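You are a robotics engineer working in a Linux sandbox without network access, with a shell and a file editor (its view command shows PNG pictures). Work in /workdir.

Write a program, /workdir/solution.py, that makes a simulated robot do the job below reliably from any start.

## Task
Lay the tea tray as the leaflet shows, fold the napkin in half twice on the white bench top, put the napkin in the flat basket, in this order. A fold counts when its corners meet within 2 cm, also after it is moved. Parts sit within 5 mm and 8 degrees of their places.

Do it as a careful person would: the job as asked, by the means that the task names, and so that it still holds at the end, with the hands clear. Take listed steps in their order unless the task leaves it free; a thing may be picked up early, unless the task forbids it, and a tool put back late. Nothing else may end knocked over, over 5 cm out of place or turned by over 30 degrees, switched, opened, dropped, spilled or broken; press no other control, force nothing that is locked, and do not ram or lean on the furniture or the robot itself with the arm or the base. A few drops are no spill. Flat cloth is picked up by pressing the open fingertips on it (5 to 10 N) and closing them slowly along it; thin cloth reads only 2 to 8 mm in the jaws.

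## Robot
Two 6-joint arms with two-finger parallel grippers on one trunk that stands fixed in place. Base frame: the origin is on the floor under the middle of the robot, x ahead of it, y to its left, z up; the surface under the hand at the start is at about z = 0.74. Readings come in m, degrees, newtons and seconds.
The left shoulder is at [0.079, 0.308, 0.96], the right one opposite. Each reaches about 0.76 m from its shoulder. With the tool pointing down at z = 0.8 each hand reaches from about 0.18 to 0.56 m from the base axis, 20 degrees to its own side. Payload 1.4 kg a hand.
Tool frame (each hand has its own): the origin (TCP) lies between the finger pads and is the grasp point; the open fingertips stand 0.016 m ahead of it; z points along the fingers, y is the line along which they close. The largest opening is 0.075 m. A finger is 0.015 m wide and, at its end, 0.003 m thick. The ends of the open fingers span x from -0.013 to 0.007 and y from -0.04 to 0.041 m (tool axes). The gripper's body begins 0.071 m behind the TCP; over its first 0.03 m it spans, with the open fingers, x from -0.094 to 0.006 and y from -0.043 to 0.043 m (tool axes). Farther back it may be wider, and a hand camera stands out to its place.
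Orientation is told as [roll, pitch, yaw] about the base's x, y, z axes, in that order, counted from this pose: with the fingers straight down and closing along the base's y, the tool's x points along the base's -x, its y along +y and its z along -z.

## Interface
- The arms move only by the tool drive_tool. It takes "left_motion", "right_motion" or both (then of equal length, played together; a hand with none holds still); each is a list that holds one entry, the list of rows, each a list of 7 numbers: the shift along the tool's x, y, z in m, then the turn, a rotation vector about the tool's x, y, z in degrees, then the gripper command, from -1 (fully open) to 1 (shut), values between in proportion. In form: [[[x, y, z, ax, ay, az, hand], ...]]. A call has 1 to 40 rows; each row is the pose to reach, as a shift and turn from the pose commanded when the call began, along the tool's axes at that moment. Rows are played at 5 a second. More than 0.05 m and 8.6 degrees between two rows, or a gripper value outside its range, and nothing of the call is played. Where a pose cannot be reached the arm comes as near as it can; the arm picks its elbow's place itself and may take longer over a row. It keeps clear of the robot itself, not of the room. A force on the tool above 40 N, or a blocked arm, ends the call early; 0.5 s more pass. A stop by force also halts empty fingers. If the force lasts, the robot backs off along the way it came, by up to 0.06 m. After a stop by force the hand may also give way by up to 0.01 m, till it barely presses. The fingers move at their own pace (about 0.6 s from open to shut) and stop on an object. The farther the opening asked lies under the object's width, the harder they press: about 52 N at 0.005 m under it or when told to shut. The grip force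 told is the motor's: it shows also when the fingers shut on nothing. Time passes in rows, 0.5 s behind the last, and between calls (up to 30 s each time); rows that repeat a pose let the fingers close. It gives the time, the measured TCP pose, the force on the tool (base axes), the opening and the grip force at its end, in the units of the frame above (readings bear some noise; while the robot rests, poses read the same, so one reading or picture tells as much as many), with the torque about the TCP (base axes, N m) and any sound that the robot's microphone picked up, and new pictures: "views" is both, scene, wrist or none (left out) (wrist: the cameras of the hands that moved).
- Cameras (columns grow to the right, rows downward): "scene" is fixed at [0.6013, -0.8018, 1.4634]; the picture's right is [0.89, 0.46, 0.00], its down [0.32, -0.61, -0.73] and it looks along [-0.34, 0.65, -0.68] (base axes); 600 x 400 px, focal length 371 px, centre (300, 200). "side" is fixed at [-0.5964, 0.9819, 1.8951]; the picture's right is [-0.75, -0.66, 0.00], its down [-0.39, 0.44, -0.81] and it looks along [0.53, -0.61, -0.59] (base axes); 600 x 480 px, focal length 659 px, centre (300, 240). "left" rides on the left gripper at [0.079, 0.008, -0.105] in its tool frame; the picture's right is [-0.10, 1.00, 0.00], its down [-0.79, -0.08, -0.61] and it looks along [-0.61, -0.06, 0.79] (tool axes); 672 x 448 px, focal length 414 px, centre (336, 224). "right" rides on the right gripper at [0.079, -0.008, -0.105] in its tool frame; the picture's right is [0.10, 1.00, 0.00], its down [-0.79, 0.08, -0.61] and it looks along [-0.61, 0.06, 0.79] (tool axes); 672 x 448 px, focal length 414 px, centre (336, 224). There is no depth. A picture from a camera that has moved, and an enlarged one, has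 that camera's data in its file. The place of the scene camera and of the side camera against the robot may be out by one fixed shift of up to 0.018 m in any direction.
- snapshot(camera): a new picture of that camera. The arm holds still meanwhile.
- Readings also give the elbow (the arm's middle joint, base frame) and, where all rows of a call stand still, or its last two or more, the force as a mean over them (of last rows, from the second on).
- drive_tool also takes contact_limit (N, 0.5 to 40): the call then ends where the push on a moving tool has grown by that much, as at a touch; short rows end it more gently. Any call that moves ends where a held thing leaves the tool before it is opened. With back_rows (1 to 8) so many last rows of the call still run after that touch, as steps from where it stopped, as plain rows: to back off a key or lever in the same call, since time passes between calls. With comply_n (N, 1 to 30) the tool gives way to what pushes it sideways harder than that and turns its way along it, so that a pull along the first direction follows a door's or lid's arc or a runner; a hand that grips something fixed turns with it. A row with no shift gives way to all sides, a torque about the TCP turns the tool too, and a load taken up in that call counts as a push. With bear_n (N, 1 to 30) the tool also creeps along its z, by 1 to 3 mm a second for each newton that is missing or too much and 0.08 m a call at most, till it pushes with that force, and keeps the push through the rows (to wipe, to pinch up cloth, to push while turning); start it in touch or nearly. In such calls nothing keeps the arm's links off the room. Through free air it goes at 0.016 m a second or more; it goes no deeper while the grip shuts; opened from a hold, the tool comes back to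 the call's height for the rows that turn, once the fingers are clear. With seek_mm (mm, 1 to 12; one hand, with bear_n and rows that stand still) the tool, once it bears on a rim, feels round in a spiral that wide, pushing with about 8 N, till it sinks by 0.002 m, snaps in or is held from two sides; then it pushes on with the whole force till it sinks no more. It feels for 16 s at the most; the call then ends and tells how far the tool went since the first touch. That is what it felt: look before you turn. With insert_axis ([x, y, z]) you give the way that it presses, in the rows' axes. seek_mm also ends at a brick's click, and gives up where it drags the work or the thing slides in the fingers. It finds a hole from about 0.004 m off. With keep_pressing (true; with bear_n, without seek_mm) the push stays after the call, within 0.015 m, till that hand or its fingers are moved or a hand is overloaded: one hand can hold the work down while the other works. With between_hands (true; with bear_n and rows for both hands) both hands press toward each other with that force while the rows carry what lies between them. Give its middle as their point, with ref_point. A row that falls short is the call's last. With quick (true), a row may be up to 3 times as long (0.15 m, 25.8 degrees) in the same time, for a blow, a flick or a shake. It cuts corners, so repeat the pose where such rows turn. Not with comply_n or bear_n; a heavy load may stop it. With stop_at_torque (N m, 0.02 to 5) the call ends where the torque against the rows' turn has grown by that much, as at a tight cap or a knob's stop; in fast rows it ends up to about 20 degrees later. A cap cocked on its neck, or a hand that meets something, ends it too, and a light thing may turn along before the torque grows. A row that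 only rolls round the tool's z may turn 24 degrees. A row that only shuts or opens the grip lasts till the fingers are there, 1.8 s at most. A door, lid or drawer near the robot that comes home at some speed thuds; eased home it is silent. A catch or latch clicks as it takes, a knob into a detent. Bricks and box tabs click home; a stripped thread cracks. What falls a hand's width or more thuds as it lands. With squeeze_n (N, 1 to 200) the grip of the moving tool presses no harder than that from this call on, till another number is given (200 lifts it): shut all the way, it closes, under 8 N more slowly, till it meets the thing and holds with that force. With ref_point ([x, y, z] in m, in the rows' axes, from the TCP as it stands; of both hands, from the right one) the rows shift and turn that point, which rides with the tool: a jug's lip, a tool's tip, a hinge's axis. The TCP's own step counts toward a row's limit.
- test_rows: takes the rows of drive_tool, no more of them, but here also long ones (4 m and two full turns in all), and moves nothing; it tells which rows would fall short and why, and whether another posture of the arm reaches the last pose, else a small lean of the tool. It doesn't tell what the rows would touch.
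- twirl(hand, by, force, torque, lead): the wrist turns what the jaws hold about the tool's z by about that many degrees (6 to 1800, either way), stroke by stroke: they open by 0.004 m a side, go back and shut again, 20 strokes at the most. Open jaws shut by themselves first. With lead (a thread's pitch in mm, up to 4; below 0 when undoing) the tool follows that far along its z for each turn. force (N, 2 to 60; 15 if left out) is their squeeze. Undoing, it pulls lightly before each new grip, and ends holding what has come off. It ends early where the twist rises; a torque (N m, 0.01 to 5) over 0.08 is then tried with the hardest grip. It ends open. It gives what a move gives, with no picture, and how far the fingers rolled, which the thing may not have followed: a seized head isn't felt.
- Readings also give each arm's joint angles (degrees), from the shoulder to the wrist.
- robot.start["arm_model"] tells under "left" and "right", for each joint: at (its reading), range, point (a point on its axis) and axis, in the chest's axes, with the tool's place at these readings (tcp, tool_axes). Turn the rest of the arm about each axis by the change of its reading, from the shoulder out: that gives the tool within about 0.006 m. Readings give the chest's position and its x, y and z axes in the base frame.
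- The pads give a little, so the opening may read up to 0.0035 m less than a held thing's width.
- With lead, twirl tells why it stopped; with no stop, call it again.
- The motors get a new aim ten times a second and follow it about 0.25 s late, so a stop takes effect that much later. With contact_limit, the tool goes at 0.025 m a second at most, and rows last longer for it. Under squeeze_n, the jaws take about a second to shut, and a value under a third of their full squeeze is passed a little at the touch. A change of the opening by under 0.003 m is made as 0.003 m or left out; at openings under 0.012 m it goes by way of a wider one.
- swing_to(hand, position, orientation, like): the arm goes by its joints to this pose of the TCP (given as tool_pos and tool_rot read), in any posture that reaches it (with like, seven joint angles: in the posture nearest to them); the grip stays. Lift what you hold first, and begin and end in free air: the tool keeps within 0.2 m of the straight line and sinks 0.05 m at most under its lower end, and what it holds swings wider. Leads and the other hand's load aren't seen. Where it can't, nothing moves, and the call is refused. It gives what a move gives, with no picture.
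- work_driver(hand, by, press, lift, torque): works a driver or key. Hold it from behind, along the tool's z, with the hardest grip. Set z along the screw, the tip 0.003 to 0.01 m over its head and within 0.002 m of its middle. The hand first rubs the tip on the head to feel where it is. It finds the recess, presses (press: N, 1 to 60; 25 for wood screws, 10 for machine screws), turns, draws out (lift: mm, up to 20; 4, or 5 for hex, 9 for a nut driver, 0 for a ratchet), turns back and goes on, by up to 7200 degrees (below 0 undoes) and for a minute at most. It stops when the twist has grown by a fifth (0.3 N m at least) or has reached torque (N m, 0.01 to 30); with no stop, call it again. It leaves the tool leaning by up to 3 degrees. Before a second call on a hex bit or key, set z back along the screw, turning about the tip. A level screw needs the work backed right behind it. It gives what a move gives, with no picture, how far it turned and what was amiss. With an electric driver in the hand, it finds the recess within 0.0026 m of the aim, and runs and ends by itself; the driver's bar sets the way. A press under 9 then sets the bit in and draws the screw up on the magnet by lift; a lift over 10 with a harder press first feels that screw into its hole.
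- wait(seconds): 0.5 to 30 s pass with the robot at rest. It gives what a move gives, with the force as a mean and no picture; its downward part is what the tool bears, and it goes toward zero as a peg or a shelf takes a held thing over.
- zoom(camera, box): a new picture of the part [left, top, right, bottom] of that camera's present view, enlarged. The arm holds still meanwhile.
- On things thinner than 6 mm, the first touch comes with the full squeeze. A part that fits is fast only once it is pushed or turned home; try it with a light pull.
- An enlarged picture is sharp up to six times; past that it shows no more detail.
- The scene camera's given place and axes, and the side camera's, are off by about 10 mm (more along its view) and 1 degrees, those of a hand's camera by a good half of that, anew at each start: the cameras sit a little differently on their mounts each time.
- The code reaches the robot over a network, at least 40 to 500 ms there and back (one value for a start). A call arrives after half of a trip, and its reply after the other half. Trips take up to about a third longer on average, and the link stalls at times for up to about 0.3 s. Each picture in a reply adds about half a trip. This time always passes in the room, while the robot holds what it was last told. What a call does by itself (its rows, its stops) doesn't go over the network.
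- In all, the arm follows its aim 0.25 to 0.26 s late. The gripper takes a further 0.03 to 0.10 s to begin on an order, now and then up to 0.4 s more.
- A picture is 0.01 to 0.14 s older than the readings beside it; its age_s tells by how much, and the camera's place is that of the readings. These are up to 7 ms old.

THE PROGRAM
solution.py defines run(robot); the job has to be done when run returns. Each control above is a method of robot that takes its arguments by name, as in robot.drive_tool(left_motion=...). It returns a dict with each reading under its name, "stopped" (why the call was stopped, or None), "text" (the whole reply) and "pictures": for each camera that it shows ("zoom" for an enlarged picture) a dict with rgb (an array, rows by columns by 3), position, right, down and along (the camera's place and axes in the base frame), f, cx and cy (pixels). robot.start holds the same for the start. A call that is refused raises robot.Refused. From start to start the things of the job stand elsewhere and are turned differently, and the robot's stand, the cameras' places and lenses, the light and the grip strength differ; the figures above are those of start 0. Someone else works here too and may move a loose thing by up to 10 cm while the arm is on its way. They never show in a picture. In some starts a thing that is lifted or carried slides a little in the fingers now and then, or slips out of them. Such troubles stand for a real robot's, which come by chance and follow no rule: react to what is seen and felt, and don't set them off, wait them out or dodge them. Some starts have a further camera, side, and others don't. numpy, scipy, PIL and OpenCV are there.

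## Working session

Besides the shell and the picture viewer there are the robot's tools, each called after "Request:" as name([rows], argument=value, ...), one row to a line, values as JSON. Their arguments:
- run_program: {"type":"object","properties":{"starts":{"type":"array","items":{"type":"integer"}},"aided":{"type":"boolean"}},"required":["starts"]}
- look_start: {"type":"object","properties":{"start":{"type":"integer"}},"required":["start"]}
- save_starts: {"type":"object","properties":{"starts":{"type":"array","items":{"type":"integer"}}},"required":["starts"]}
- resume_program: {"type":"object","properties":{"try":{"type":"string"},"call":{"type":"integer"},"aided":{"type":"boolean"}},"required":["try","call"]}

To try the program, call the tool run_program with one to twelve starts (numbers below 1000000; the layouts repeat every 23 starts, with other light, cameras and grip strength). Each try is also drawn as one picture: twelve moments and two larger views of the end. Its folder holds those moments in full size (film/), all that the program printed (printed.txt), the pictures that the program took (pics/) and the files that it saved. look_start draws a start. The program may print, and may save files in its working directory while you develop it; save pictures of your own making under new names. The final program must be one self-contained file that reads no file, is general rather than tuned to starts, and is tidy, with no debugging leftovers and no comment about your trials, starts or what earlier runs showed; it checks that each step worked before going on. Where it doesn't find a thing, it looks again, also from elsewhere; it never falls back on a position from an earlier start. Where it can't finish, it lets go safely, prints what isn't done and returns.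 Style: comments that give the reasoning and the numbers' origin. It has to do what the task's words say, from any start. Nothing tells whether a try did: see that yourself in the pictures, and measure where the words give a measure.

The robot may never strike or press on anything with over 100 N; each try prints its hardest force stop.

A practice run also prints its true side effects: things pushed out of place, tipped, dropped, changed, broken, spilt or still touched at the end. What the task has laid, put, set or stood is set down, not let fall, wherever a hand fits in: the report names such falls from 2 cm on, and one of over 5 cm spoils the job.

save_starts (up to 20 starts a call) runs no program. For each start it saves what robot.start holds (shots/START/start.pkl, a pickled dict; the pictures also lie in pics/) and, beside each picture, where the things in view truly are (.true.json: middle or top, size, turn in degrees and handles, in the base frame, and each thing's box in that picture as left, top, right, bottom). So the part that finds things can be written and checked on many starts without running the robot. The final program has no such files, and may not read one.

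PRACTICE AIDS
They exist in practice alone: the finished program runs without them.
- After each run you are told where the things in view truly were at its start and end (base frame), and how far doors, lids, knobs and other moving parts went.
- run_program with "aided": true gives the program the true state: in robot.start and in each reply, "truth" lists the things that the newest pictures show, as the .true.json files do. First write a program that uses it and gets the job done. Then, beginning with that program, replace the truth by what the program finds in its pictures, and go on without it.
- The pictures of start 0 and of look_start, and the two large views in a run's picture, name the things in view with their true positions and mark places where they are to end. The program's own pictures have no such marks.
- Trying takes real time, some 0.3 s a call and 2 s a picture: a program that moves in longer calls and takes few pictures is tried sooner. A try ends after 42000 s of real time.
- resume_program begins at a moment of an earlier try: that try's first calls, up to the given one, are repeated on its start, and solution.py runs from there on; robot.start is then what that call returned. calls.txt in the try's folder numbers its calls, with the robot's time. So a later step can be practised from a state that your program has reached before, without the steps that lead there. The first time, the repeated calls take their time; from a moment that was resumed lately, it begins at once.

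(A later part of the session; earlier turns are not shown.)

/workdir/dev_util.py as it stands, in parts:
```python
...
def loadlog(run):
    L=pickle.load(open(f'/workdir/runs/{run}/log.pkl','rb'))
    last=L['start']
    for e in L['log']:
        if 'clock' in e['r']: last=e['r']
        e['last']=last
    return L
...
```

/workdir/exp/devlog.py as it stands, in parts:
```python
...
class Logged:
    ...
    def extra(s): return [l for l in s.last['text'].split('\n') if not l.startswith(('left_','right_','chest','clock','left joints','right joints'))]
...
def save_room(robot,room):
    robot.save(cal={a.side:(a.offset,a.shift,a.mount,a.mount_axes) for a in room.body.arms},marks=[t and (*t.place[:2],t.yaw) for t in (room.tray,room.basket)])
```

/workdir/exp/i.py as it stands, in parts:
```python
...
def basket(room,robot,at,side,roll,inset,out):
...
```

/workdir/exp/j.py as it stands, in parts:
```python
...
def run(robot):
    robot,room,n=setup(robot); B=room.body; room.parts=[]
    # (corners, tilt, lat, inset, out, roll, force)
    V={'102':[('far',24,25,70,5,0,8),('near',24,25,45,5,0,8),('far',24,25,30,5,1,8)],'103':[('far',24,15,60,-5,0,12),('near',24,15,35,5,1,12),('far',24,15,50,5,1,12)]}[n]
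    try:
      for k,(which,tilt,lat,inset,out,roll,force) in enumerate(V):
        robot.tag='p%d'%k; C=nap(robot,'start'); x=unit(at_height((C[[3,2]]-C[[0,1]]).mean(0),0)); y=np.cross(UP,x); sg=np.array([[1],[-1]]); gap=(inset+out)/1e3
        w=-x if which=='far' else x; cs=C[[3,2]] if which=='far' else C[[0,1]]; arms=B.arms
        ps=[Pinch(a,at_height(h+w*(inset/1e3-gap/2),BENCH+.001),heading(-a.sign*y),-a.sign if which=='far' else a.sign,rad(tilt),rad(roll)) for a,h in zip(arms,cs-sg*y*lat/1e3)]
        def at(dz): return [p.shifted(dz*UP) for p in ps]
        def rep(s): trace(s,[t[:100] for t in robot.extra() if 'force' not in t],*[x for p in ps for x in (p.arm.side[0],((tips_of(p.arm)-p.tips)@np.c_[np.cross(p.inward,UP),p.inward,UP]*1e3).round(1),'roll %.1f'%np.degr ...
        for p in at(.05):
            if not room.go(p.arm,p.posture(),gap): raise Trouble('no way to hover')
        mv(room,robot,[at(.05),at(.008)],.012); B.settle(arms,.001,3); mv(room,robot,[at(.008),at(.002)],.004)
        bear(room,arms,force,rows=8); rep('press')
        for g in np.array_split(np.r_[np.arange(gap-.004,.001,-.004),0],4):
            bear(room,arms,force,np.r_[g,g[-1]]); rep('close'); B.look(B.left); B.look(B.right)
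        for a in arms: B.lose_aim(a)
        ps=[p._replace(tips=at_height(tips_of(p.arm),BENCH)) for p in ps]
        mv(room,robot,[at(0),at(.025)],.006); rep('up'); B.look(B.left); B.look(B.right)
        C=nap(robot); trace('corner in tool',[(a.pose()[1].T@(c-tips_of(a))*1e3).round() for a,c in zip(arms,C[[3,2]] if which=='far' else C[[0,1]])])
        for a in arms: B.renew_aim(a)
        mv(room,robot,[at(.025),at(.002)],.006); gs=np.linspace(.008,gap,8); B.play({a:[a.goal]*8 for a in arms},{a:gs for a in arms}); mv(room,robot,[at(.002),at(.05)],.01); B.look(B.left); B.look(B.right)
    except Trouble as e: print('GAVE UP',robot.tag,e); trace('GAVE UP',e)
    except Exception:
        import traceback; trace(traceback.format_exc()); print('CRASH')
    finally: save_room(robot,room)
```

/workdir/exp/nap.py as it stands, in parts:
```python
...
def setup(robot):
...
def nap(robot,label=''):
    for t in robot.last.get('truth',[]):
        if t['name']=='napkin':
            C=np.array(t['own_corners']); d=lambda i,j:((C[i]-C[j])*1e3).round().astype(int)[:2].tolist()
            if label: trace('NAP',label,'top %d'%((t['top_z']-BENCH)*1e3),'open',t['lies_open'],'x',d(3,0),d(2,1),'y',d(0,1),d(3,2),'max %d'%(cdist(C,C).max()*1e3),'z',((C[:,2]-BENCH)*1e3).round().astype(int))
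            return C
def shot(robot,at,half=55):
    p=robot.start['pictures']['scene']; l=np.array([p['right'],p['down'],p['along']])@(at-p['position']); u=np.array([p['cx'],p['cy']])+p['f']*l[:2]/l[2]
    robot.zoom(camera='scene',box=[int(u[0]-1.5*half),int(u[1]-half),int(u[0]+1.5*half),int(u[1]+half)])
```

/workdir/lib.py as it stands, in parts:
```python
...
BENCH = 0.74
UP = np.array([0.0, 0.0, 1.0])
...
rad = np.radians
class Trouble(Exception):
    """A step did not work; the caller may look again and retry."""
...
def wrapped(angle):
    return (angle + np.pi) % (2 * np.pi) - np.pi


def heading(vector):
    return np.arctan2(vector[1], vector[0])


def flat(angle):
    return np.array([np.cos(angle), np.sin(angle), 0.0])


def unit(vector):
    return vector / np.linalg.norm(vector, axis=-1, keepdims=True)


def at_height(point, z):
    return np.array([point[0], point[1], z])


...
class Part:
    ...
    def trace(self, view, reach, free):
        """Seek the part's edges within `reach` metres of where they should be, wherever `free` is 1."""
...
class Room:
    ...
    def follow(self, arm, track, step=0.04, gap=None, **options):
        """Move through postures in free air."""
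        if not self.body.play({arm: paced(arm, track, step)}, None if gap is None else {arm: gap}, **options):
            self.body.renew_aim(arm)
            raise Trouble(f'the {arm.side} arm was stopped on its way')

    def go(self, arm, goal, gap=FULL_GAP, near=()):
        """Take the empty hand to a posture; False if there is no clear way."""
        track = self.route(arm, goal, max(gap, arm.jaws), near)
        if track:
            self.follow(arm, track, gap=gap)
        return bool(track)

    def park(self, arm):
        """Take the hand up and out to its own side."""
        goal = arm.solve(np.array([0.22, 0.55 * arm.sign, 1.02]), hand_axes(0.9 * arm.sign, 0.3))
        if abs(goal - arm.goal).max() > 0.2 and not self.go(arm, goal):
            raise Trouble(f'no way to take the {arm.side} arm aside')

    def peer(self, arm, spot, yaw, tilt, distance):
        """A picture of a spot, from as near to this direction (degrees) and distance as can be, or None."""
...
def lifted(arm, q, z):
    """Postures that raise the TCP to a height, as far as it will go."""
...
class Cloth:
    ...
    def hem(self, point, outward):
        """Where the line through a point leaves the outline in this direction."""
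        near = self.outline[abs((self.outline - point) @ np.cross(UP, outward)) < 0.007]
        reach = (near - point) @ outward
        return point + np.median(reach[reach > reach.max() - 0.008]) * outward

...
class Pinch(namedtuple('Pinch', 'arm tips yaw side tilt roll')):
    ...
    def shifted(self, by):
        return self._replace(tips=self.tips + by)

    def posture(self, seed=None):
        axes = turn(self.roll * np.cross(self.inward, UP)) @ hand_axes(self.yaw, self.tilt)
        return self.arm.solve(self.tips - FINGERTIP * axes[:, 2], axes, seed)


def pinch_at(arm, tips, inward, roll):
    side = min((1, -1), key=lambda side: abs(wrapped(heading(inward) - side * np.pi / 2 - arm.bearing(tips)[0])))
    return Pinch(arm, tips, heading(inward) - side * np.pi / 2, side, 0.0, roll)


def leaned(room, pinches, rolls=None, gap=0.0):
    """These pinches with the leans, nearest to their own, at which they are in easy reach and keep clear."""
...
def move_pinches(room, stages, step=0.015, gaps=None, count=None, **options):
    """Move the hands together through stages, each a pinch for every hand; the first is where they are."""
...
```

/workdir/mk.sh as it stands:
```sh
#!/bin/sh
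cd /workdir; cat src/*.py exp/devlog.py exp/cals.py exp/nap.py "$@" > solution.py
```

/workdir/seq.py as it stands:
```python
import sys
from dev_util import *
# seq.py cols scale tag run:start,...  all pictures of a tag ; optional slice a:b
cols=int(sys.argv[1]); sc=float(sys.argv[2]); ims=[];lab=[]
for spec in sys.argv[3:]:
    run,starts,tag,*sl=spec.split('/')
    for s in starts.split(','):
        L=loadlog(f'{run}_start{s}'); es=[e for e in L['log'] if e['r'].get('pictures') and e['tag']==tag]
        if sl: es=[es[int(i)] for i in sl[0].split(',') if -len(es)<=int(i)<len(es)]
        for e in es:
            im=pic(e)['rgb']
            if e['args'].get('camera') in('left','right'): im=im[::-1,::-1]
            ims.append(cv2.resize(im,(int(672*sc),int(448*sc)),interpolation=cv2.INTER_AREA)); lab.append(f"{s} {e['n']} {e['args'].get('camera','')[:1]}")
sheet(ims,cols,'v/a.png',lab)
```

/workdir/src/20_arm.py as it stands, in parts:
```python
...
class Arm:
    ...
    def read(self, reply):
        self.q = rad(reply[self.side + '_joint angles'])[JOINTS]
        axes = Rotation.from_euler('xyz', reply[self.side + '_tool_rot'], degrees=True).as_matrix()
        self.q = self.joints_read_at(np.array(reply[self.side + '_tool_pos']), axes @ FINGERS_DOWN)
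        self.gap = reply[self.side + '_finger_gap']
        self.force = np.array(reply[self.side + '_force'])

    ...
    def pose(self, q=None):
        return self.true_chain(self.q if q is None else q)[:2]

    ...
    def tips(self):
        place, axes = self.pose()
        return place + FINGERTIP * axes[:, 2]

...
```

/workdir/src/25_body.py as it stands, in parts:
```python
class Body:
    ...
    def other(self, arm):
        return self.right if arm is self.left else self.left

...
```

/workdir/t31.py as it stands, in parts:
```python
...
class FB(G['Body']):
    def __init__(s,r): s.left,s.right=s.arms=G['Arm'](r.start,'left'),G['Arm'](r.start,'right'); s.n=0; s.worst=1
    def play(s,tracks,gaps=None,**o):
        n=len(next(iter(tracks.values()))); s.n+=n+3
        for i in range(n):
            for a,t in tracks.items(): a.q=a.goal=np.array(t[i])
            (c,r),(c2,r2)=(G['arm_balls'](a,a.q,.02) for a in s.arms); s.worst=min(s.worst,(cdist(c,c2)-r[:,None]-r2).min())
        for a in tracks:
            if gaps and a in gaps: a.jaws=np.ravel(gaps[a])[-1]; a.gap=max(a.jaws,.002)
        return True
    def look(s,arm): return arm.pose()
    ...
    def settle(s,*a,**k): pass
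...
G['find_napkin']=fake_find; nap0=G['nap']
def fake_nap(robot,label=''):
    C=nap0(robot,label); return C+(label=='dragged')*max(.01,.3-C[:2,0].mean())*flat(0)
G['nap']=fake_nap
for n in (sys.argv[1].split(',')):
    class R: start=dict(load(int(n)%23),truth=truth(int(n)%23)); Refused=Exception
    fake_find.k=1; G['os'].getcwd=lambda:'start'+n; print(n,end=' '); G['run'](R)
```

```bash
cd /workdir && sed -i '/^FINGERTIP = 0.016$/d' src/35_calibrate.py && cat > exp/k.py <<'E'
def mv(room,robot,stages,*a,**k):
    ok=move_pinches(room,stages,*a,**k)
    if not ok: trace('stopped',[t[:60] for t in robot.extra()])
    return ok
def rep(s,ps): trace(s,*[x for p in ps for x in (p.arm.side[0],int(np.degrees(p.tilt)),((p.arm.tips()-p.tips)@np.c_[np.cross(p.inward,UP),p.inward,UP]*1e3).round(1),'roll %.1f'%np.degrees(np.arcsin(p.arm.pose()[1][:,1]@UP*np.sign(p.arm.pose()[1][:,1]@p.inward))),p.arm.force[2],p.arm.gap)])
def still(B,ps,n,gaps=None,pushes=0.,**k):
    return B.play({p.arm:[p.q]*n for p in ps},None if gaps is None else {p.arm:gaps for p in ps},pushes,**k)
def grab(room,robot,hems,w,arms,gap,tail,force,least):
    B=room.body
    ps=leaned(room,[pinch_at(a,at_height(h+w*(tail+gap/2),BENCH+.001),w,0.) for a,h in zip(arms,hems)],gap=gap); up=leaned(room,[p.shifted(.05*UP) for p in ps],gap=gap)
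    for a in B.arms: room.follow(a,lifted(a,a.goal,.86))
    if len(arms)==1: room.park(B.other(arms[0]))
    for p in up:
        if not room.go(p.arm,p.posture(),gap): raise Trouble('no way to hover')
    def at(dz): return [p.shifted(dz*UP) for p in ps]
    mv(room,robot,[up,at(.012)],.012); B.settle(arms,.001,3); mv(room,robot,[at(.012),at(-.002)],.004)
    goals={a:a.goal for a in arms}
    def hold(n,gaps,pushes): return B.play({a:[goals[a]]*n for a in arms},{a:gaps for a in arms},pushes,squeeze_n=200)
    now=gap
    for _ in range(5):
        hold(4,now,force*np.array([.3,.6,.9,1])); rep('press',ps)
        gs=np.r_[np.arange(now-.004,0.001,-.004),0,0]
        if hold(len(gs),gs,force): break
        now=max(a.gap for a in arms); rep('halt',ps)
    rep('shut',ps); hold(3,0,force*np.array([.6,.3,0]))
    mv(room,robot,[at(-.002),at(.012)],.004); trace('up',[a.gap for a in arms])
    for a in arms: B.look(a)
    if min(a.gap for a in arms)<least:
        unpinch(room,robot,at(.012),gap,0,0); return None
    return at(.012)
def unpinch(room,robot,ps,gap,force,shift=1,level=.003):
    B=room.body; arms=[p.arm for p in ps]; low=[p._replace(tips=at_height(p.tips,BENCH+level)) for p in ps]
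    mv(room,robot,[ps,low],.004); B.settle(arms,.002,1) if not force else B.play({a:[a.goal]*2 for a in arms},None,force); rep('down',low); gs=np.linspace(.008,gap,int(gap/.004))
    wide=[p.shifted(-shift*gap/2*p.inward) for p in low]
    mv(room,robot,[low,wide],count=len(gs),gaps={a:gs for a in arms},pushes=force); rep('open',wide)
    mv(room,robot,[wide,[p.shifted(.012*UP) for p in wide],leaned(room,[p.shifted(.06*UP) for p in wide],gap=gap)],.006)
    for a in arms: B.look(a)
def stages(room,ps,offs,origin,u,marks,rolls=(0,)):
    """offs: each hand's offset across u; marks (u,z)"""
    st=[tuple(ps)]; v=np.cross(UP,u)
    for a,z in marks:
        st.append(leaned(room,[p._replace(tips=at_height(origin+a*u+o*v,BENCH+z),yaw=p.yaw+wrapped(heading(u)-heading(p.inward))) for p,o in zip(st[-1],offs)],rad(rolls if z>.02 else [0])))
    return st
def drape_fold(room,robot,ps,origin,u,inset,target,gap,unforce):
    arms=[p.arm for p in ps]; L=.304-inset; mid=np.mean([p.tips for p in ps],axis=0); offs=[(p.tips-mid)@np.cross(UP,ps[0].inward) for p in ps]; R=(0,-12,12,-24,24)
    a0=(mid-origin)@u
    st=stages(room,ps,offs,origin,u,[(a0,.06),(a0*.5,.16),(-.01,L+.012)],R); mv(room,robot,st,.014); shot(robot,origin+.12*UP,70); C=nap(robot,'hang'); trace('held',[a.gap for a in arms])
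    st=stages(room,st[-1],offs,origin,u,[(.025,L-.012),(.06,L-.045),(.13,L-.115),(L-.04,.062)],R); mv(room,robot,st,.01); room.body.settle(arms,.003,1); shot(robot,origin+.1*u+.03*UP,70); C=nap(robot,'turn')
    for a in arms: room.body.look(a)
    o,u=target(C); trace('landed',(o-origin)*1e3,np.degrees(heading(u)))
    st=stages(room,st[-1],offs,o,u,[(.165,.066),(.125,.048),(inset+.035,.02)],R); mv(room,robot,st,.01); C=nap(robot,'near')
    for a in arms: room.body.look(a)
    o2,u=target(C); trace('slid',(o2-o)*1e3)
    st=stages(room,st[-1],offs,o2,u,[(inset+.008,.01),(inset,.008)],R); mv(room,robot,st,.006); room.body.settle(arms,.0015,2); nap(robot,'laid')
    unpinch(room,robot,st[-1],gap,unforce); return u
def run(robot):
    robot,room,n=setup(robot); B=room.body
    # gap tail force unforce | gap tail force unforce | edge gap tail force unforce
    V={'100':((55,6,8,0),(55,6,8,0),(1,55,8,8,0)),'103':((55,6,8,3),(55,6,8,3),(-1,55,8,8,3)),
       '101':((45,6,8,0),(45,6,8,0),(1,45,8,8,0)),'104':((45,6,10,3),(45,8,10,3),(-1,45,8,10,0)),
       '106':((65,6,8,0),(65,6,8,0),(1,65,8,8,0)),'107':((65,6,10,3),(65,6,10,3),(-1,65,8,10,3))}[n]
    try:
        robot.tag='f1'; gap,tail,force,unf=V[0]; gap/=1e3; tail/=1e3
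        for k in range(3):
            C=nap(robot,'start'); u=unit(at_height((C[[3,2]]-C[[0,1]]).mean(0),0)); v=np.cross(UP,u)
            ps=grab(room,robot,C[[0,1]]+np.array([[-.02],[.02]])*v,u,B.arms,gap,tail,force,.0005)
            if ps: break
        else: raise Trouble('missed')
        def t1(C): return at_height(C[[2,3]].mean(0),BENCH),unit(np.cross(at_height(C[3]-C[2],0),UP))
        u1=drape_fold(room,robot,ps,at_height([.27,C[:,1].mean()],BENCH),flat(0),gap+tail,t1,gap,unf); C=nap(robot,'FOLD1'); shot(robot,C.mean(0)+.07*u1)
        robot.tag='f2'; gap,tail,force,unf=V[1]; gap/=1e3; tail/=1e3; u=np.cross(UP,u1)
        for k in range(3):
            C=nap(robot); hem=C[[1,2]].mean(0)+.074*u1
            ps=grab(room,robot,[hem],u,[B.right],gap,tail,force,.0025)
            if ps: break
        else: raise Trouble('missed')
        def t2(C): return at_height(C[[0,3]].mean(0)+.074*flat(0),BENCH),flat(np.pi/2)
        drape_fold(room,robot,ps,at_height([.35,hem[1]+.04],BENCH),flat(np.pi/2),gap+tail,t2,gap,unf); C=nap(robot,'FOLD2'); shot(robot,C.mean(0)+[.07,.07,0])
        robot.tag='b'; edge,gap,tail,force,unf=V[2]; gap/=1e3; tail/=1e3; w=-edge*flat(np.pi/2)
        for k in range(3):
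            C=nap(robot); hem=C.mean(0)+[.074,.147*(edge>0),0]
            ps=grab(room,robot,[hem],w,[B.right],gap,tail,force,.004)
            if ps: break
        else: raise Trouble('missed')
        b=room.basket; u=max((s*b.axes[:,i] for s in(1,-1) for i in(0,1)),key=lambda v:v@w); L=.15-gap-tail; o=at_height(b.place,BENCH)
        st=stages(room,ps,[0],ps[0].tips,w,[(.01,.05),(.03,L+.05)]); st+=stages(room,st[-1],[0],o,u,[(.06,L+.05)])[1:]; mv(room,robot,st,.014); shot(robot,o+.05*UP); nap(robot,'hang'); B.look(B.right)
        st=stages(room,st[-1],[0],o,u,[(.072,L+.016),(.045,L-.012),(.015,.04),(L*-1+.075+.008,.018),(.075-L,.014)]); mv(room,robot,st,.008); nap(robot,'laid'); B.look(B.right)
        unpinch(room,robot,st[-1],gap,unf,level=.011); nap(robot,'BASKET')
        room.peer(B.right,room.basket.place,30,0,.3)
    except Trouble as e: print('GAVE UP',robot.tag,e); trace('GAVE UP',e)
    except Exception:
        import traceback; trace(traceback.format_exc()); print('CRASH')
    finally: save_room(robot,room)
E
sed -i 's/def play(s,tracks,gaps=None,\*\*o)/def play(s,tracks,gaps=None,pushes=0,**o)/; s/a.gap=max(a.jaws,.002)/a.gap=max(a.jaws,.006)/' t31.py
python3 - <<'E'
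s=open('/workdir/t31.py').read()
a=s.index('def fake_nap'); b=s.index("G['nap']=fake_nap")
s=s[:a]+'''def fake_nap(robot,label=''):
    C=nap0(robot,label).copy(); y=C[:,1].mean()
    if label in('turn','near','FOLD1','FOLD2'): fake_nap.s=(robot.tag,label)
    if label=='start': fake_nap.s=None
    if fake_nap.s:
        C[:,0]=.275; C[:,1]=y+np.array([.152,-.152,-.152,.152]) if fake_nap.s[0]=='f1' else y-.11
    return C
'''+s[b:]
open('/workdir/t31.py','w').write(s)
E
./mk.sh exp/k.py && python3 t31.py 100,101,103,104,106,107
```

```text
100  rows 615 arms apart 0.047
101  rows 609 arms apart 0.044
103  rows 617 arms apart 0.046
104  rows 606 arms apart 0.036
106  rows 616 arms apart 0.039
107  rows 623 arms apart 0.04
```

Request:
run_program(starts=[100,103,101,106], aided=true)

```text
start 100: the program ran to its end; ended at 265 s after 137 calls; force stops 0; side effects: none; picture: runs/020_start100/film.png
truly, at the start (base frame, m): tea tray middle [0.321, 0.421, 0.748], turned -77.0 degrees; clay teapot middle [0.54, 0.249, 0.773], turned 10.0 degrees; tea tin middle [0.62, 0.45, 0.774], turned -54.0 degrees; small cup middle [0.296, 0.226, 0.768], turned -7.0 degrees; small cup middle [0.508, -0.215, 0.768], turned -23.0 degrees; small cup middle [0.513, -0.429, 0.768], turned -31.0 degrees; tea strainer middle [0.602, -0.327, 0.758], turned 117.0 degrees; teapot lid middle [0.499, -0.301, 0.753], turned -85.0 degrees; napkin middle [0.384, -0.001, 0.74], its own corners [[0.229, 0.158, 0.742], [0.226, -0.145, 0.741], [0.53, -0.153, 0.741], [0.532, 0.149, 0.741]], 100% lying open; white bench top top [0.528, 0.0, 0.74], turned -90.0 degrees; napkin basket top [0.299, -0.322, 0.744], turned -93.0 degrees; flat basket middle [0.299, -0.322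, 0.754], turned -93.0 degrees
truly, at the end (base frame, m): tea tray middle [0.321, 0.421, 0.748], turned -77.0 degrees; clay teapot middle [0.54, 0.249, 0.773], turned 10.0 degrees; tea tin middle [0.62, 0.45, 0.774], turned -54.0 degrees; small cup middle [0.296, 0.226, 0.768], turned -7.0 degrees; small cup middle [0.508, -0.215, 0.768], turned -23.0 degrees; small cup middle [0.513, -0.429, 0.768], turned -31.0 degrees; tea strainer middle [0.602, -0.327, 0.758], turned 117.0 degrees; teapot lid middle [0.499, -0.301, 0.753], turned -85.0 degrees; napkin middle [0.376, -0.087, 0.747], its own corners [[0.301, -0.172, 0.741], [0.354, -0.049, 0.743], [0.346, -0.097, 0.763], [0.341, -0.154, 0.741]], 34% lying open; white bench top top [0.528, 0.0, 0.74], turned -90.0 degrees; napkin basket top [0.299, -0.322, 0.744], turned -93.0 degrees; flat basket middle [0.299, -0.322, 0.754], turned -93.0 degrees; leaflet middle [0.759, 0.009, 0.873], turned -90.0 degrees
GAVE UP b missed

start 103: the program ran to its end; ended at 283 s after 136 calls; force stops 0; side effects: none; picture: runs/020_start103/film.png
truly, at the start (base frame, m): tea tray middle [0.373, 0.486, 0.748], turned 86.0 degrees; clay teapot middle [0.55, 0.246, 0.773], turned -9.0 degrees; tea tin middle [0.592, 0.383, 0.774], turned -148.0 degrees; small cup middle [0.625, 0.484, 0.768], turned -12.0 degrees; small cup middle [0.697, -0.273, 0.768], turned 96.0 degrees; small cup middle [0.554, -0.358, 0.768], turned 58.0 degrees; tea strainer middle [0.546, -0.449, 0.758], turned 82.0 degrees; teapot lid middle [0.456, -0.282, 0.753], turned -28.0 degrees; napkin middle [0.384, -0.001, 0.74], its own corners [[0.229, 0.158, 0.742], [0.226, -0.145, 0.741], [0.53, -0.153, 0.741],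 [0.532, 0.149, 0.741]], 100% lying open; white bench top top [0.528, 0.0, 0.74], turned -90.0 degrees; napkin basket top [0.283, -0.289, 0.744], turned -91.0 degrees; flat basket middle [0.283, -0.289, 0.754], turned -91.0 degrees
truly, at the end (base frame, m): tea tray middle [0.373, 0.486, 0.748], turned 86.0 degrees; clay teapot middle [0.55, 0.246, 0.773], turned -9.0 degrees; tea tin middle [0.592, 0.383, 0.774], turned -148.0 degrees; small cup middle [0.625, 0.484, 0.768], turned -12.0 degrees; small cup middle [0.697, -0.273, 0.768], turned 96.0 degrees; small cup middle [0.554, -0.358, 0.768], turned 58.0 degrees; tea strainer middle [0.546, -0.449, 0.758], turned 82.0 degrees; teapot lid middle [0.456, -0.282, 0.753], turned -28.0 degrees; napkin middle [0.395, -0.014, 0.746], its own corners [[0.325, -0.08, 0.741], [0.352, -0.049, 0.745], [0.308, -0.052, 0.741], [0.355, -0.099, 0.741]], 32% lying open; white bench top top [0.528, 0.0, 0.74], turned -90.0 degrees; napkin basket top [0.283, -0.289, 0.744], turned -91.0 degrees; flat basket middle [0.283, -0.289, 0.754], turned -91.0 degrees; leaflet middle [0.745, 0.088, 0.873], turned -92.0 degrees
GAVE UP b missed

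start 101: the program ran to its end; ended at 202 s after 116 calls; force stops 0; side effects: none; picture: runs/020_start101/film.png
truly, at the start (base frame, m): tea tray middle [0.347, 0.134, 0.748], turned -180.0 degrees; clay teapot middle [0.567, 0.177, 0.773], turned 82.0 degrees; tea tin middle [0.476, 0.33, 0.774], turned -168.0 degrees; small cup middle [0.585, 0.003, 0.768], turned -136.0 degrees; small cup middle [0.543, -0.553, 0.768], turned 179.0 degrees; small cup middle [0.573, -0.633, 0.768], turned -79.0 degrees; tea strainer middle [0.587, -0.145, 0.758], turned 49.0 degrees; teapot lid middle [0.605, -0.311, 0.753], turned -73.0 degrees; napkin middle [0.384, -0.151, 0.74], its own corners [[0.229, 0.008, 0.742], [0.226, -0.295, 0.741], [0.53, -0.303, 0.741], [0.532, -0.001, 0.741]], 100% lying open; white bench top top [0.528, -0.15, 0.74], turned -90.0 degrees; napkin basket top [0.306, -0.435, 0.744], turned -92.0 degrees; flat basket middle [0.306, -0.435, 0.754], turned -92.0 degrees
truly, at the end (base frame, m): tea tray middle [0.347, 0.134, 0.748], turned -180.0 degrees; clay teapot middle [0.567, 0.177, 0.773], turned 82.0 degrees; tea tin middle [0.476, 0.33, 0.774], turned -168.0 degrees; small cup middle [0.585, 0.003, 0.768], turned -136.0 degrees; small cup middle [0.543, -0.553, 0.768], turned 179.0 degrees; small cup middle [0.573, -0.633, 0.768], turned -79.0 degrees; tea strainer middle [0.587, -0.145, 0.758], turned 49.0 degrees; teapot lid middle [0.605, -0.311, 0.753], turned -73.0 degrees; napkin middle [0.377, -0.202, 0.744], its own corners [[0.3, -0.065, 0.741], [0.421, -0.319, 0.75], [0.353, -0.338, 0.775], [0.26, -0.079, 0.741]], 53% lying open; white bench top top [0.528, -0.15, 0.74], turned -90.0 degrees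; napkin basket top [0.306, -0.435, 0.744], turned -92.0 degrees; flat basket middle [0.306, -0.435, 0.754], turned -92.0 degrees; leaflet middle [0.77, -0.099, 0.873], turned -89.0 degrees
GAVE UP f2 missed

start 106: the program ran to its end; ended at 12 s after 7 calls; force stops 0; side effects: none; picture: runs/020_start106/film.png
truly, at the start (base frame, m): tea tray middle [0.327, 0.254, 0.748], turned -98.0 degrees; clay teapot middle [0.534, 0.193, 0.773], turned -96.0 degrees; tea tin middle [0.606, 0.333, 0.774], turned -168.0 degrees; small cup middle [0.394, 0.486, 0.768], turned 21.0 degrees; small cup middle [0.506, -0.361, 0.768], turned -55.0 degrees; small cup middle [0.464, -0.528, 0.768], turned -45.0 degrees; tea strainer middle [0.67, -0.364, 0.758], turned -23.0 degrees; teapot lid middle [0.582, -0.125, 0.753], turned 14.0 degrees; napkin middle [0.363, -0.049, 0.74], its own corners [[0.215, 0.117, 0.742], [0.198, -0.185, 0.741], [0.501, -0.208, 0.741], [0.518, 0.094, 0.741]], 100% lying open; white bench top top [0.528, -0.05, 0.74], turned -90.0 degrees; napkin basket top [0.325, -0.329, 0.744], turned -83.0 degrees; flat basket middle [0.325, -0.329, 0.754], turned -83.0 degrees
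truly, at the end (base frame, m): tea tray middle [0.327, 0.254, 0.748], turned -98.0 degrees; clay teapot middle [0.534, 0.193, 0.773], turned -96.0 degrees; tea tin middle [0.606, 0.333, 0.774], turned -168.0 degrees; small cup middle [0.394, 0.486, 0.768], turned 21.0 degrees; small cup middle [0.506, -0.361, 0.768], turned -55.0 degrees; small cup middle [0.464, -0.528, 0.768], turned -45.0 degrees; tea strainer middle [0.67, -0.364, 0.758], turned -23.0 degrees; teapot lid middle [0.582, -0.125, 0.753], turned 14.0 degrees; napkin middle [0.363, -0.049, 0.74], its own corners [[0.215, 0.117, 0.742], [0.198, -0.185, 0.741], [0.501, -0.208, 0.741], [0.518, 0.094, 0.741]], 100% lying open; white bench top top [0.528, -0.05, 0.74], turned -90.0 degrees; napkin basket top [0.325, -0.329, 0.744], turned -83.0 degrees; flat basket middle [0.325, -0.329, 0.754], turned -83.0 degrees
GAVE UP f1 the right arm was stopped on its way
```

```bash
cd /workdir; for s in 100 103 101 106; do echo == $s; cut -c1-200 runs/020_start$s/trace.txt; done
```

```text
== 100
2 NAP start top 2 open 1.0 x [303, -9] [304, -8] y [3, 303] [2, 302] max 432 z [2,1,1,1]
12 press l 8 [-1.3,-1.1,1.1] roll -0.1 13.6 0.0549 r 8 [-0.3,-2.2,-2.6] roll -0.4 10.1 0.0549
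13 halt l 8 [-1.1,-2.2,1.4] roll -0.5 0.4 0.0056 r 8 [0.1,-0.4,-2.2] roll 0.2 1.7 0.0068
14 press l 8 [-0.7,-2.3,0.7] roll -0.4 14.6 0.0058 r 8 [-0.5,-1.2,-2.6] roll -0.2 6.3 0.0068
15 shut l 8 [-0.5,-1.9,0.7] roll -0.2 14.2 0.002 r 8 [-0.5,-1.,-2.7] roll -0.3 7.2 0.002
17 up [0.002, 0.002]
21 NAP hang top 274 open 0.1 x [15, -3] [4, -7] y [2, 297] [13, 301] max 379 z [236,238,9,9]
21 held [0.002, 0.002]
23 NAP turn top 79 open 0.74 x [-168, -6] [-207, 1] y [6, 299] [45, 292] max 368 z [44,45,1,1]
25 landed [8.5,-2.25,0.] -8.760906415475526
26 NAP near top 38 open 0.57 x [-73, 6] [-108, 19] y [56, 295] [91, 282] max 321 z [0,2,1,1]
28 slid [0.,-1.,0.]
31 NAP laid top 28 open 0.54 x [-66, 12] [-100, 30] y [95, 283] [129, 265] max 319 z [0,2,1,1]
32 down l 8 [0.4,-0.3,0.9] roll 0.1 2.8 0.002 r 8 [1.1,-0.1,0.7] roll -0.3 2.4 0.002
33 open l 8 [-2.2,-0.2,0.] roll 0.1 -1.6 0.0551 r 8 [4.5,-1.8,-1.1] roll -0.7 -2.4 0.0547
36 NAP FOLD1 top 20 open 0.56 x [-79, 13] [-102, 26] y [95, 284] [118, 271] max 324 z [1,2,1,1]
47 press r 0 [0.8,1.2,-3.6] roll 0.1 6.6 0.0547
48 halt r 0 [-0.8,-2.3,-2.6] roll -0.6 0.7 0.0176
49 press r 0 [1.2,-2.2,-3.5] roll -0.6 7.3 0.0176
50 shut r 0 [1.3,-2.2,-3.5] roll -0.6 8.0 0.0023
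52 up [0.0022]
54 down r 0 [0.4,0.2,-0.6] roll -0.1 3.2 0.0022
55 open r 0 [-0.8,-0.,-3.1] roll 0.1 1.1 0.0553
66 press r 0 [1.1,-1.8,-4.2] roll -0.2 7.1 0.0553
67 shut r 0 [1.,1.6,-4.1] roll 1.0 7.7 0.0025
69 up [0.0025]
72 NAP hang top 274 open 0.13 x [-20, 45] [41, 11] y [30, 65] [-31, 99] max 264 z [5,241,122,1]
72 held [0.0025]
75 NAP turn top 80 open 0.34 x [30, 12] [32, -69] y [-11, -117] [-13, -36] max 121 z [1,30,29,0]
76 landed [60.,37.226,0.] 90.0
77 NAP near top 40 open 0.34 x [31, 10] [1, -54] y [-41, -121] [-11, -57] max 127 z [1,4,16,0]
78 slid [0.5,1.,0.]
80 NAP laid top 37 open 0.31 x [43, 23] [-3, -54] y [-49, -116] [-3, -39] max 126 z [1,6,14,1]
82 down r 0 [0.2,1.,2.] roll 0.3 3.0 0.0025
83 open r 0 [-0.7,-1.8,-2.6] roll -0.4 -0.5 0.0545
85 NAP FOLD2 top 29 open 0.32 x [44, 25] [1, -52] y [-46, -116] [-3, -39] max 124 z [1,7,15,1]
95 press r 0 [0.4,2.2,-2.3] roll 0.4 9.5 0.0545
96 shut r 0 [0.8,6.,-1.7] roll 1.3 9.8 0.0
98 up [0.0]
101 down r 0 [0.5,0.7,-1.4] roll 0.0 1.2 0.0
102 open r 0 [1.1,-2.4,-1.] roll -0.6 1.1 0.0545
111 press r 0 [1.2,0.5,-2.1] roll 0.5 10.6 0.0545
112 shut r 0 [2.5,8.9,-2.] roll 2.3 11.5 0.0
114 up [0.0]
116 down r 0 [-1.1,1.8,0.6] roll 0.6 3.0 0.0
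117 open r 0 [-1.,0.3,-1.8] roll 0.1 1.3 0.0547
128 press r 0 [-0.3,0.5,-1.8] roll -0.2 9.3 0.0545
129 shut r 0 [1.2,7.6,-1.7] roll 1.1 9.6 0.0
131 up [0.0]
134 down r 0 [-1.9,-2.8,2.2] roll -0.5 -0.6 0.0
135 open r 0 [-0.2,-4.1,2.1] roll -0.1 0.7 0.0551
137 GAVE UP missed
== 103
2 NAP start top 2 open 1.0 x [303, -9] [304, -8] y [3, 303] [2, 302] max 432 z [2,1,1,1]
12 press l 8 [0.1,-0.2,1.3] roll -0.1 12.1 0.055 r 8 [0.2,-0.9,-2.5] roll -0.5 14.1 0.055
13 shut l 8 [1.2,-0.1,1.] roll -0.2 13.3 0.002 r 8 [-0.1,1.4,-2.1] roll 0.0 11.4 0.002
15 up [0.002, 0.002]
19 NAP hang top 272 open 0.12 x [14, -4] [-6, -1] y [7, 298] [27, 295] max 378 z [238,237,7,14]
19 held [0.002, 0.002]
22 NAP turn top 83 open 0.78 x [-204, 5] [-205, -1] y [10, 297] [11, 303] max 370 z [47,50,1,1]
24 landed [-6.5,3.25,0.] -2.0791317219047647
25 NAP near top 37 open 0.6 x [-90, 4] [-91, 2] y [16, 300] [17, 302] max 316 z [2,2,1,1]
27 slid [0.,-0.5,0.]
30 NAP laid top 26 open 0.55 x [-88, 2] [-85, 3] y [21, 300] [18, 299] max 315 z [0,1,1,1]
32 down l 8 [0.7,-0.7,-0.2] roll 0.2 7.1 0.002 r 8 [0.5,-2.6,-2.8] roll -0.3 4.2 0.002
33 open l 8 [3.2,7.2,0.5] roll 1.1 1.2 0.0546 r 8 [1.7,0.,-1.8] roll 0.2 -1.1 0.0546
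36 NAP FOLD1 top 23 open 0.56 x [-93, 0] [-86, 1] y [5, 300] [-2, 299] max 312 z [1,2,1,1]
46 press r 0 [0.9,-1.8,-4.5] roll -0.1 7.9 0.0546
47 halt r 0 [0.1,-1.3,-2.6] roll 0.2 1.2 0.0062
48 press r 0 [0.,-1.2,-3.9] roll -0.5 6.5 0.0062
49 shut r 0 [0.2,-1.3,-3.9] roll -0.6 6.0 0.002
51 up [0.002]
54 down r 0 [-0.6,-1.,0.4] roll -0.2 -0.6 0.002
55 open r 0 [0.2,-0.,0.7] roll -0.1 -1.3 0.0546
63 press r 0 [-0.3,-0.2,-5.] roll 0.2 7.5 0.0546
64 shut r 0 [-0.8,-0.2,-4.9] roll 0.3 8.8 0.0035
66 up [0.0027]
69 NAP hang top 304 open 0.13 x [26, 12] [-13, -39] y [7, 48] [46, 99] max 302 z [21,296,221,1]
69 held [0.0027]
71 NAP turn top 111 open 0.35 x [39, -7] [-9, -36] y [12, -124] [60, -95] max 170 z [1,101,28,5]
72 landed [72.5,51.159,0.] 90.0
73 NAP near top 55 open 0.3 x [27, -23] [-60, 9] y [-56, -31] [31, -63] max 70 z [1,17,4,1]
74 slid [0.,20.,0.]
76 NAP laid top 42 open 0.29 x [30, -15] [-65, 10] y [-56, -25] [39, -50] max 65 z [1,5,3,1]
78 down r 8 [0.1,-0.9,-0.6] roll -0.0 5.0 0.0027
79 open r 8 [-2.,1.6,-2.2] roll 0.3 0.1 0.055
81 NAP FOLD2 top 36 open 0.31 x [29, -18] [-57, 19] y [-40, -25] [46, -62] max 77 z [1,5,1,1]
91 press r 0 [-0.2,0.7,-3.5] roll 0.2 7.5 0.055
92 shut r 0 [-1.,3.5,-3.9] roll 0.7 8.6 0.0027
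94 up [0.0027]
97 down r 0 [1.6,-0.4,1.3] roll -0.1 1.5 0.0027
98 open r 0 [-0.2,-3.7,-2.7] roll -0.6 1.2 0.0554
109 press r 0 [0.4,0.5,-3.5] roll 0.3 9.1 0.055
110 shut r 0 [-0.1,6.4,-3.5] roll 1.7 8.2 0.0031
112 up [0.0031]
115 down r 0 [-0.4,0.2,-1.2] roll -0.0 -1.2 0.0031
116 open r 0 [-0.2,-2.,-1.7] roll -0.4 -0.8 0.055
127 press r 0 [1.1,0.8,-3.5] roll 0.1 10.5 0.055
128 shut r 0 [1.1,6.8,-3.8] roll 1.5 9.4 0.0027
130 up [0.0023]
133 down r 0 [0.,0.5,0.2] roll 0.0 2.4 0.0023
134 open r 0 [3.5,0.7,-0.7] roll -0.1 1.3 0.0546
136 GAVE UP missed
== 101
2 NAP start top 2 open 1.0 x [303, -9] [304, -8] y [3, 303] [2, 302] max 432 z [2,1,1,1]
10 press l 0 [0.1,-1.2,0.8] roll -0.3 12.3 0.0449 r 8 [-0.3,-2.1,-3.8] roll -0.4 6.8 0.0449
11 halt l 0 [-1.4,-1.6,2.7] roll -0.5 -0.3 0.0301 r 8 [0.2,-2.2,-3.6] roll -0.5 0.4 0.0297
12 press l 0 [-0.,-1.4,0.6] roll -0.4 13.6 0.0301 r 8 [-0.6,-3.3,-3.1] roll -0.6 0.7 0.0299
13 halt l 0 [0.6,0.2,2.6] roll 0.0 -0.9 0.0055 r 8 [-3.4,-3.3,-3.1] roll -0.7 0.9 0.0115
14 press l 0 [1.,0.4,0.7] roll -0.2 12.4 0.0115 r 8 [-0.5,-1.6,-2.7] roll -0.4 3.5 0.011
15 halt l 0 [-0.8,-1.1,2.6] roll -0.4 -0.5 0.0039 r 8 [0.2,-0.5,-2.1] roll -0.1 -0.3 0.0032
16 press l 0 [0.3,-0.1,0.6] roll -0.2 11.9 0.0039 r 8 [-0.4,-1.4,-2.8] roll -0.4 4.0 0.0032
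17 shut l 0 [0.4,-0.5,0.6] roll -0.3 13.7 0.0 r 8 [-0.4,-1.6,-2.9] roll -0.4 4.1 0.0018
19 up [0.0, 0.0018]
23 down l 0 [-0.2,0.3,0.2] roll 0.1 1.5 0.0 r 8 [-0.1,-0.4,0.] roll -0.3 -3.2 0.0018
24 open l 0 [0.2,0.7,0.] roll 0.1 0.4 0.0446 r 8 [-0.6,1.5,1.2] roll 0.0 -1.7 0.0449
27 NAP start top 19 open 0.93 x [271, -21] [266, -32] y [10, 291] [15, 302] max 412 z [1,1,1,1]
37 press l 8 [-1.,-1.,1.9] roll -0.1 12.2 0.0449 r 8 [1.1,-2.7,-3.7] roll -0.5 8.9 0.0449
38 shut l 8 [-1.2,-1.7,2.1] roll -0.4 13.2 0.0067 r 8 [2.,-4.6,-3.8] roll -0.9 9.6 0.0023
40 up [0.0016, 0.0021]
44 NAP hang top 284 open 0.12 x [2, -38] [23, -58] y [10, 273] [-11, 293] max 391 z [262,244,54,2]
44 held [0.0016, 0.0021]
47 NAP turn top 82 open 0.72 x [-214, -30] [-151, -50] y [10, 268] [-53, 288] max 358 z [60,43,18,1]
49 landed [25.5,-33.25,0.] 10.427347948746744
50 NAP near top 41 open 0.57 x [-89, -12] [-73, -32] y [-36, 268] [-52, 288] max 302 z [18,1,19,1]
52 slid [0.5,0.,0.]
54 NAP laid top 27 open 0.54 x [-59, -11] [-66, -20] y [-59, 276] [-52, 285] max 296 z [4,2,20,1]
56 down l 8 [1.,-0.3,1.5] roll -0.1 0.5 0.0016 r 8 [0.8,-0.8,0.3] roll 0.2 2.5 0.0021
57 open l 8 [-0.3,3.7,2.] roll 0.8 0.3 0.0453 r 8 [1.7,-2.5,-1.] roll -0.5 -2.0 0.0451
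60 NAP FOLD1 top 22 open 0.57 x [-41, -15] [-56, -21] y [-94, 271] [-79, 277] max 295 z [1,2,22,1]
70 press r 0 [0.1,0.5,-5.] roll -0.0 8.7 0.0451
71 shut r 0 [0.2,0.1,-5.] roll -0.1 8.0 0.0021
73 up [0.0018]
76 down r 0 [-0.3,0.6,-1.1] roll -0.0 1.7 0.0018
77 open r 0 [-3.3,0.8,-2.6] roll 0.1 1.6 0.0446
88 press r 0 [-1.1,0.5,-4.8] roll -0.1 7.4 0.0446
89 shut r 0 [-2.7,-1.3,-4.2] roll -0.7 7.9 0.0064
91 up [0.0018]
94 down r 0 [-0.,-0.2,1.] roll 0.1 1.9 0.0018
95 open r 0 [0.2,1.2,-0.6] roll 0.6 1.6 0.0446
106 press r 0 [0.,-0.9,-5.] roll -0.1 7.8 0.0446
107 halt r 0 [-0.9,-4.,-3.3] roll -0.5 0.8 0.0097
108 press r 0 [-0.6,-0.5,-4.8] roll -0.2 7.2 0.0099
109 shut r 0 [-0.6,0.9,-4.8] roll -0.0 6.4 0.0023
111 up [0.0023]
113 down r 0 [0.1,1.5,-0.] roll 0.1 2.1 0.0023
114 open r 0 [-1.7,2.2,-3.8] roll 0.3 0.9 0.0453
116 GAVE UP missed
== 106
2 NAP start top 2 open 1.0 x [303, -23] [303, -23] y [17, 302] [17, 302] max 432 z [2,1,1,1]
7 GAVE UP the right arm was stopped on its way
```

```bash
cd /workdir && python3 seq.py 6 0.45 020/100,103/f1
```

```text
(no output)
```

View /workdir/v/a.png

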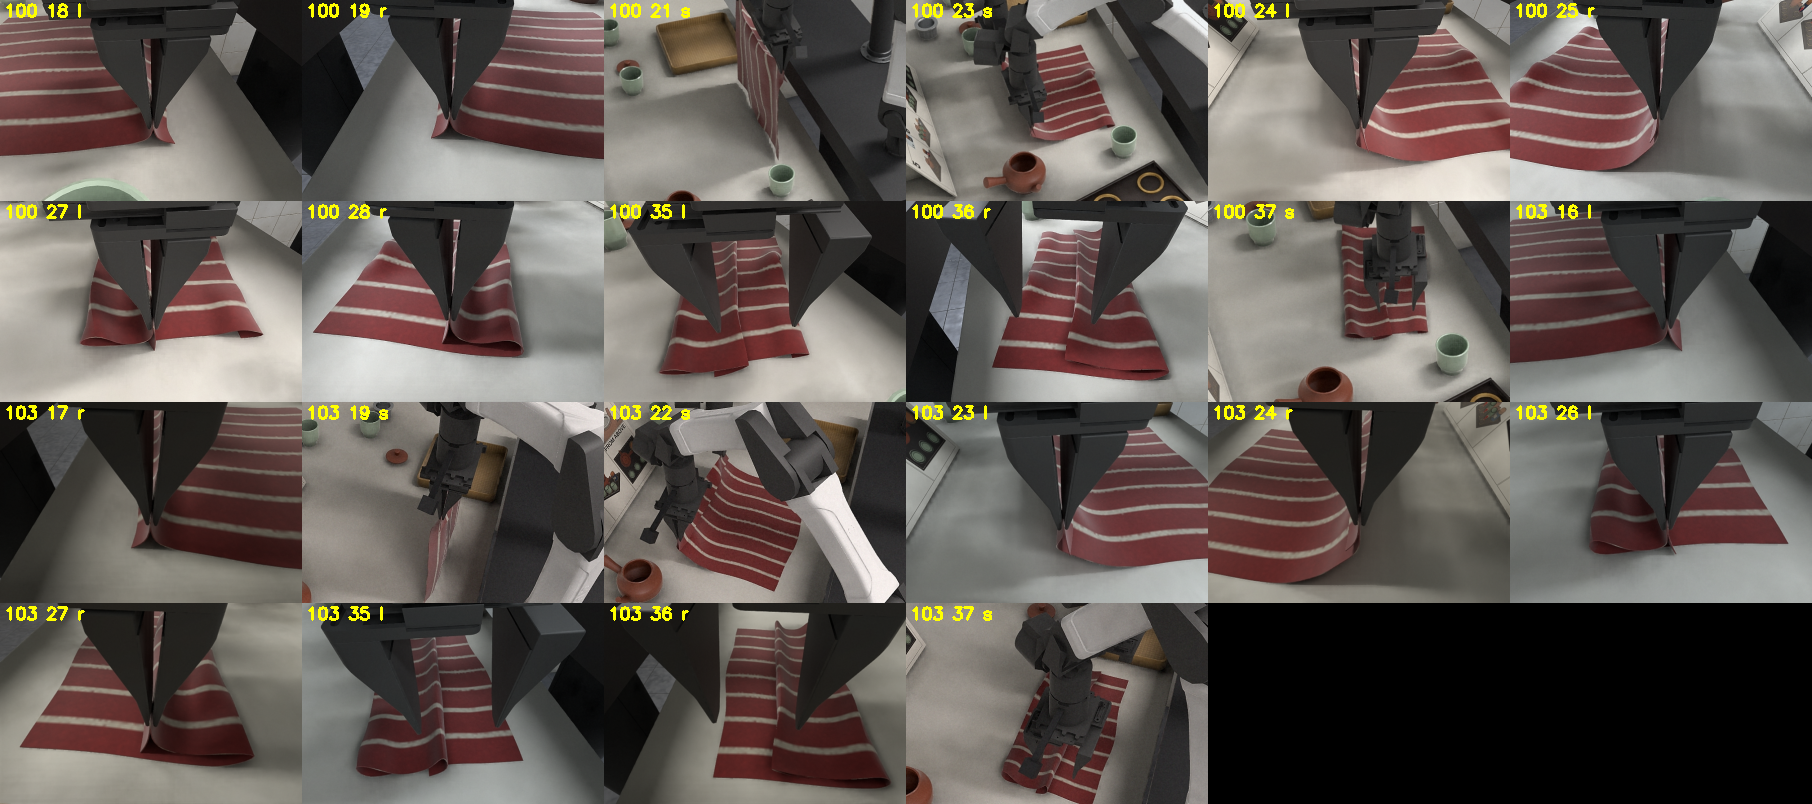

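```bash
cd /workdir && python3 - <<'E'
from dev_util import *
for run,ns in(('020_start101',range(9,18)),('020_start106',range(5,8))):
    L=loadlog(run)
    for e in L['log']:
        if e['n'] in ns:
            r=e['r']; print(e['n'],r['clock'],[l[:260] for l in r['text'].split('\n') if not l.startswith(('left_','right_','chest','clock'))],r['left_force'],r['right_force'],r['right_tool_pos'],np.round(e['args'].get('right_motion',[[[0]]])[0][-1],3))
E
```

```text
9 15.8 ["left joints allow a turn about the tool's z of: [30.0, -160.0]", "right joints allow a turn about the tool's z of: [200.0, -30.0]"] [-0.7, 1.6, 4.9] [-0.5, -0.4, 2.5] [0.2538, -0.2779, 0.7569] [ 0.005  0.009  0.019 -1.719  0.468  0.258 -0.2  ]
10 17.3 ["left joints allow a turn about the tool's z of: [20.0, -70.0]", "right joints allow a turn about the tool's z of: [60.0, -20.0]"] [1.9, -2.0, 12.3] [0.9, -1.1, 6.8] [0.2527, -0.2779, 0.7553] [ 1.000e-03  1.000e-02  5.000e-03 -1.878e+00 -3.910e-01  2.690e-01
 -2.000e-01]
11 20.5 ["left joints allow a turn about the tool's z of: [40.0, -160.0]", "right joints allow a turn about the tool's z of: [210.0, -40.0]", 'stopped in row 4 (left hand): the held thing left the tool; the commanded pose is now the measured one'] [-0.2, -1.3, -0.3] [-0.4, -0.2, 0.4] [0.2526, -0.2784, 0.7556] [0. 0. 0. 0. 0. 0. 1.]
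12 22.0 ["left joints allow a turn about the tool's z of: [30.0, -70.0]", "right joints allow a turn about the tool's z of: [210.0, -40.0]"] [0.0, -1.6, 13.6] [-0.4, -1.7, 0.7] [0.2516, -0.2776, 0.7561] [-0.001  0.002  0.    -0.627 -0.173 -0.765  0.197]
13 24.8 ["left joints allow a turn about the tool's z of: [80.0, -160.0]", "right joints allow a turn about the tool's z of: [210.0, -40.0]", 'stopped in row 6 (left hand): the held thing left the tool; the commanded pose is now the measured one'] [0.8, -0.9, -0.9] [0.5, 0.0, 0.9] [0.2517, -0.275, 0.756] [0. 0. 0. 0. 0. 0. 1.]
14 27.0 ["left joints allow a turn about the tool's z of: [40.0, -70.0]", "right joints allow a turn about the tool's z of: [210.0, -40.0]"] [-0.9, -0.2, 12.4] [-1.9, 1.1, 3.5] [0.2532, -0.2777, 0.7564] [ 0.003 -0.002  0.     0.63   0.468  1.018  0.693]
15 28.8 ["left joints allow a turn about the tool's z of: [80.0, -160.0]", "right joints allow a turn about the tool's z of: [210.0, -40.0]", 'stopped in row 2 (right hand): the held thing left the tool; the commanded pose is now the measured one'] [0.6, -0.9, -0.5] [0.6, 0.1, -0.3] [0.2542, -0.2784, 0.757] [0. 0. 0. 0. 0. 0. 1.]
16 30.3 ["left joints allow a turn about the tool's z of: [40.0, -70.0]", "right joints allow a turn about the tool's z of: [210.0, -30.0]"] [0.0, -2.1, 11.9] [0.4, -0.2, 4.0] [0.2534, -0.2778, 0.7563] [-0.     0.007  0.004 -1.804 -0.157 -0.856  0.896]
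17 31.7 ["left joints allow a turn about the tool's z of: [40.0, -70.0]", "right joints allow a turn about the tool's z of: [210.0, -30.0]"] [0.5, -1.0, 13.7] [0.7, 0.7, 4.1] [0.2532, -0.2778, 0.7562] [0. 0. 0. 0. 0. 0. 1.]
5 7.7 ["left joints allow a turn about the tool's z of: [20.0, -170.0]"] [-1.7, 2.4, 1.4] [0.1, 0.2, 0.4] [0.3068, -0.5489, 0.9566] [0]
6 11.3 ["right hand out of reach, approached as far as the arm can: row 13 (row 13: the arm would meet the robot's body; short by 0.017 m and 6.0 degrees)", "right joints allow a turn about the tool's z of: [150.0, -20.0]"] [-2.4, 3.1, 0.5] [1.6, -0.8, 2.4] [0.224, -0.1689, 0.8318] [ 8.0000e-02  4.0900e-01  1.3200e-01 -8.1820e+00 -1.4878e+01 -8.1135e+01
 -7.3300e-01]
7 12.2 [] [-1.8, 2.9, 0.6] [0.9, -0.5, 0.3] [0.2243, -0.17, 0.8315] [0]
```

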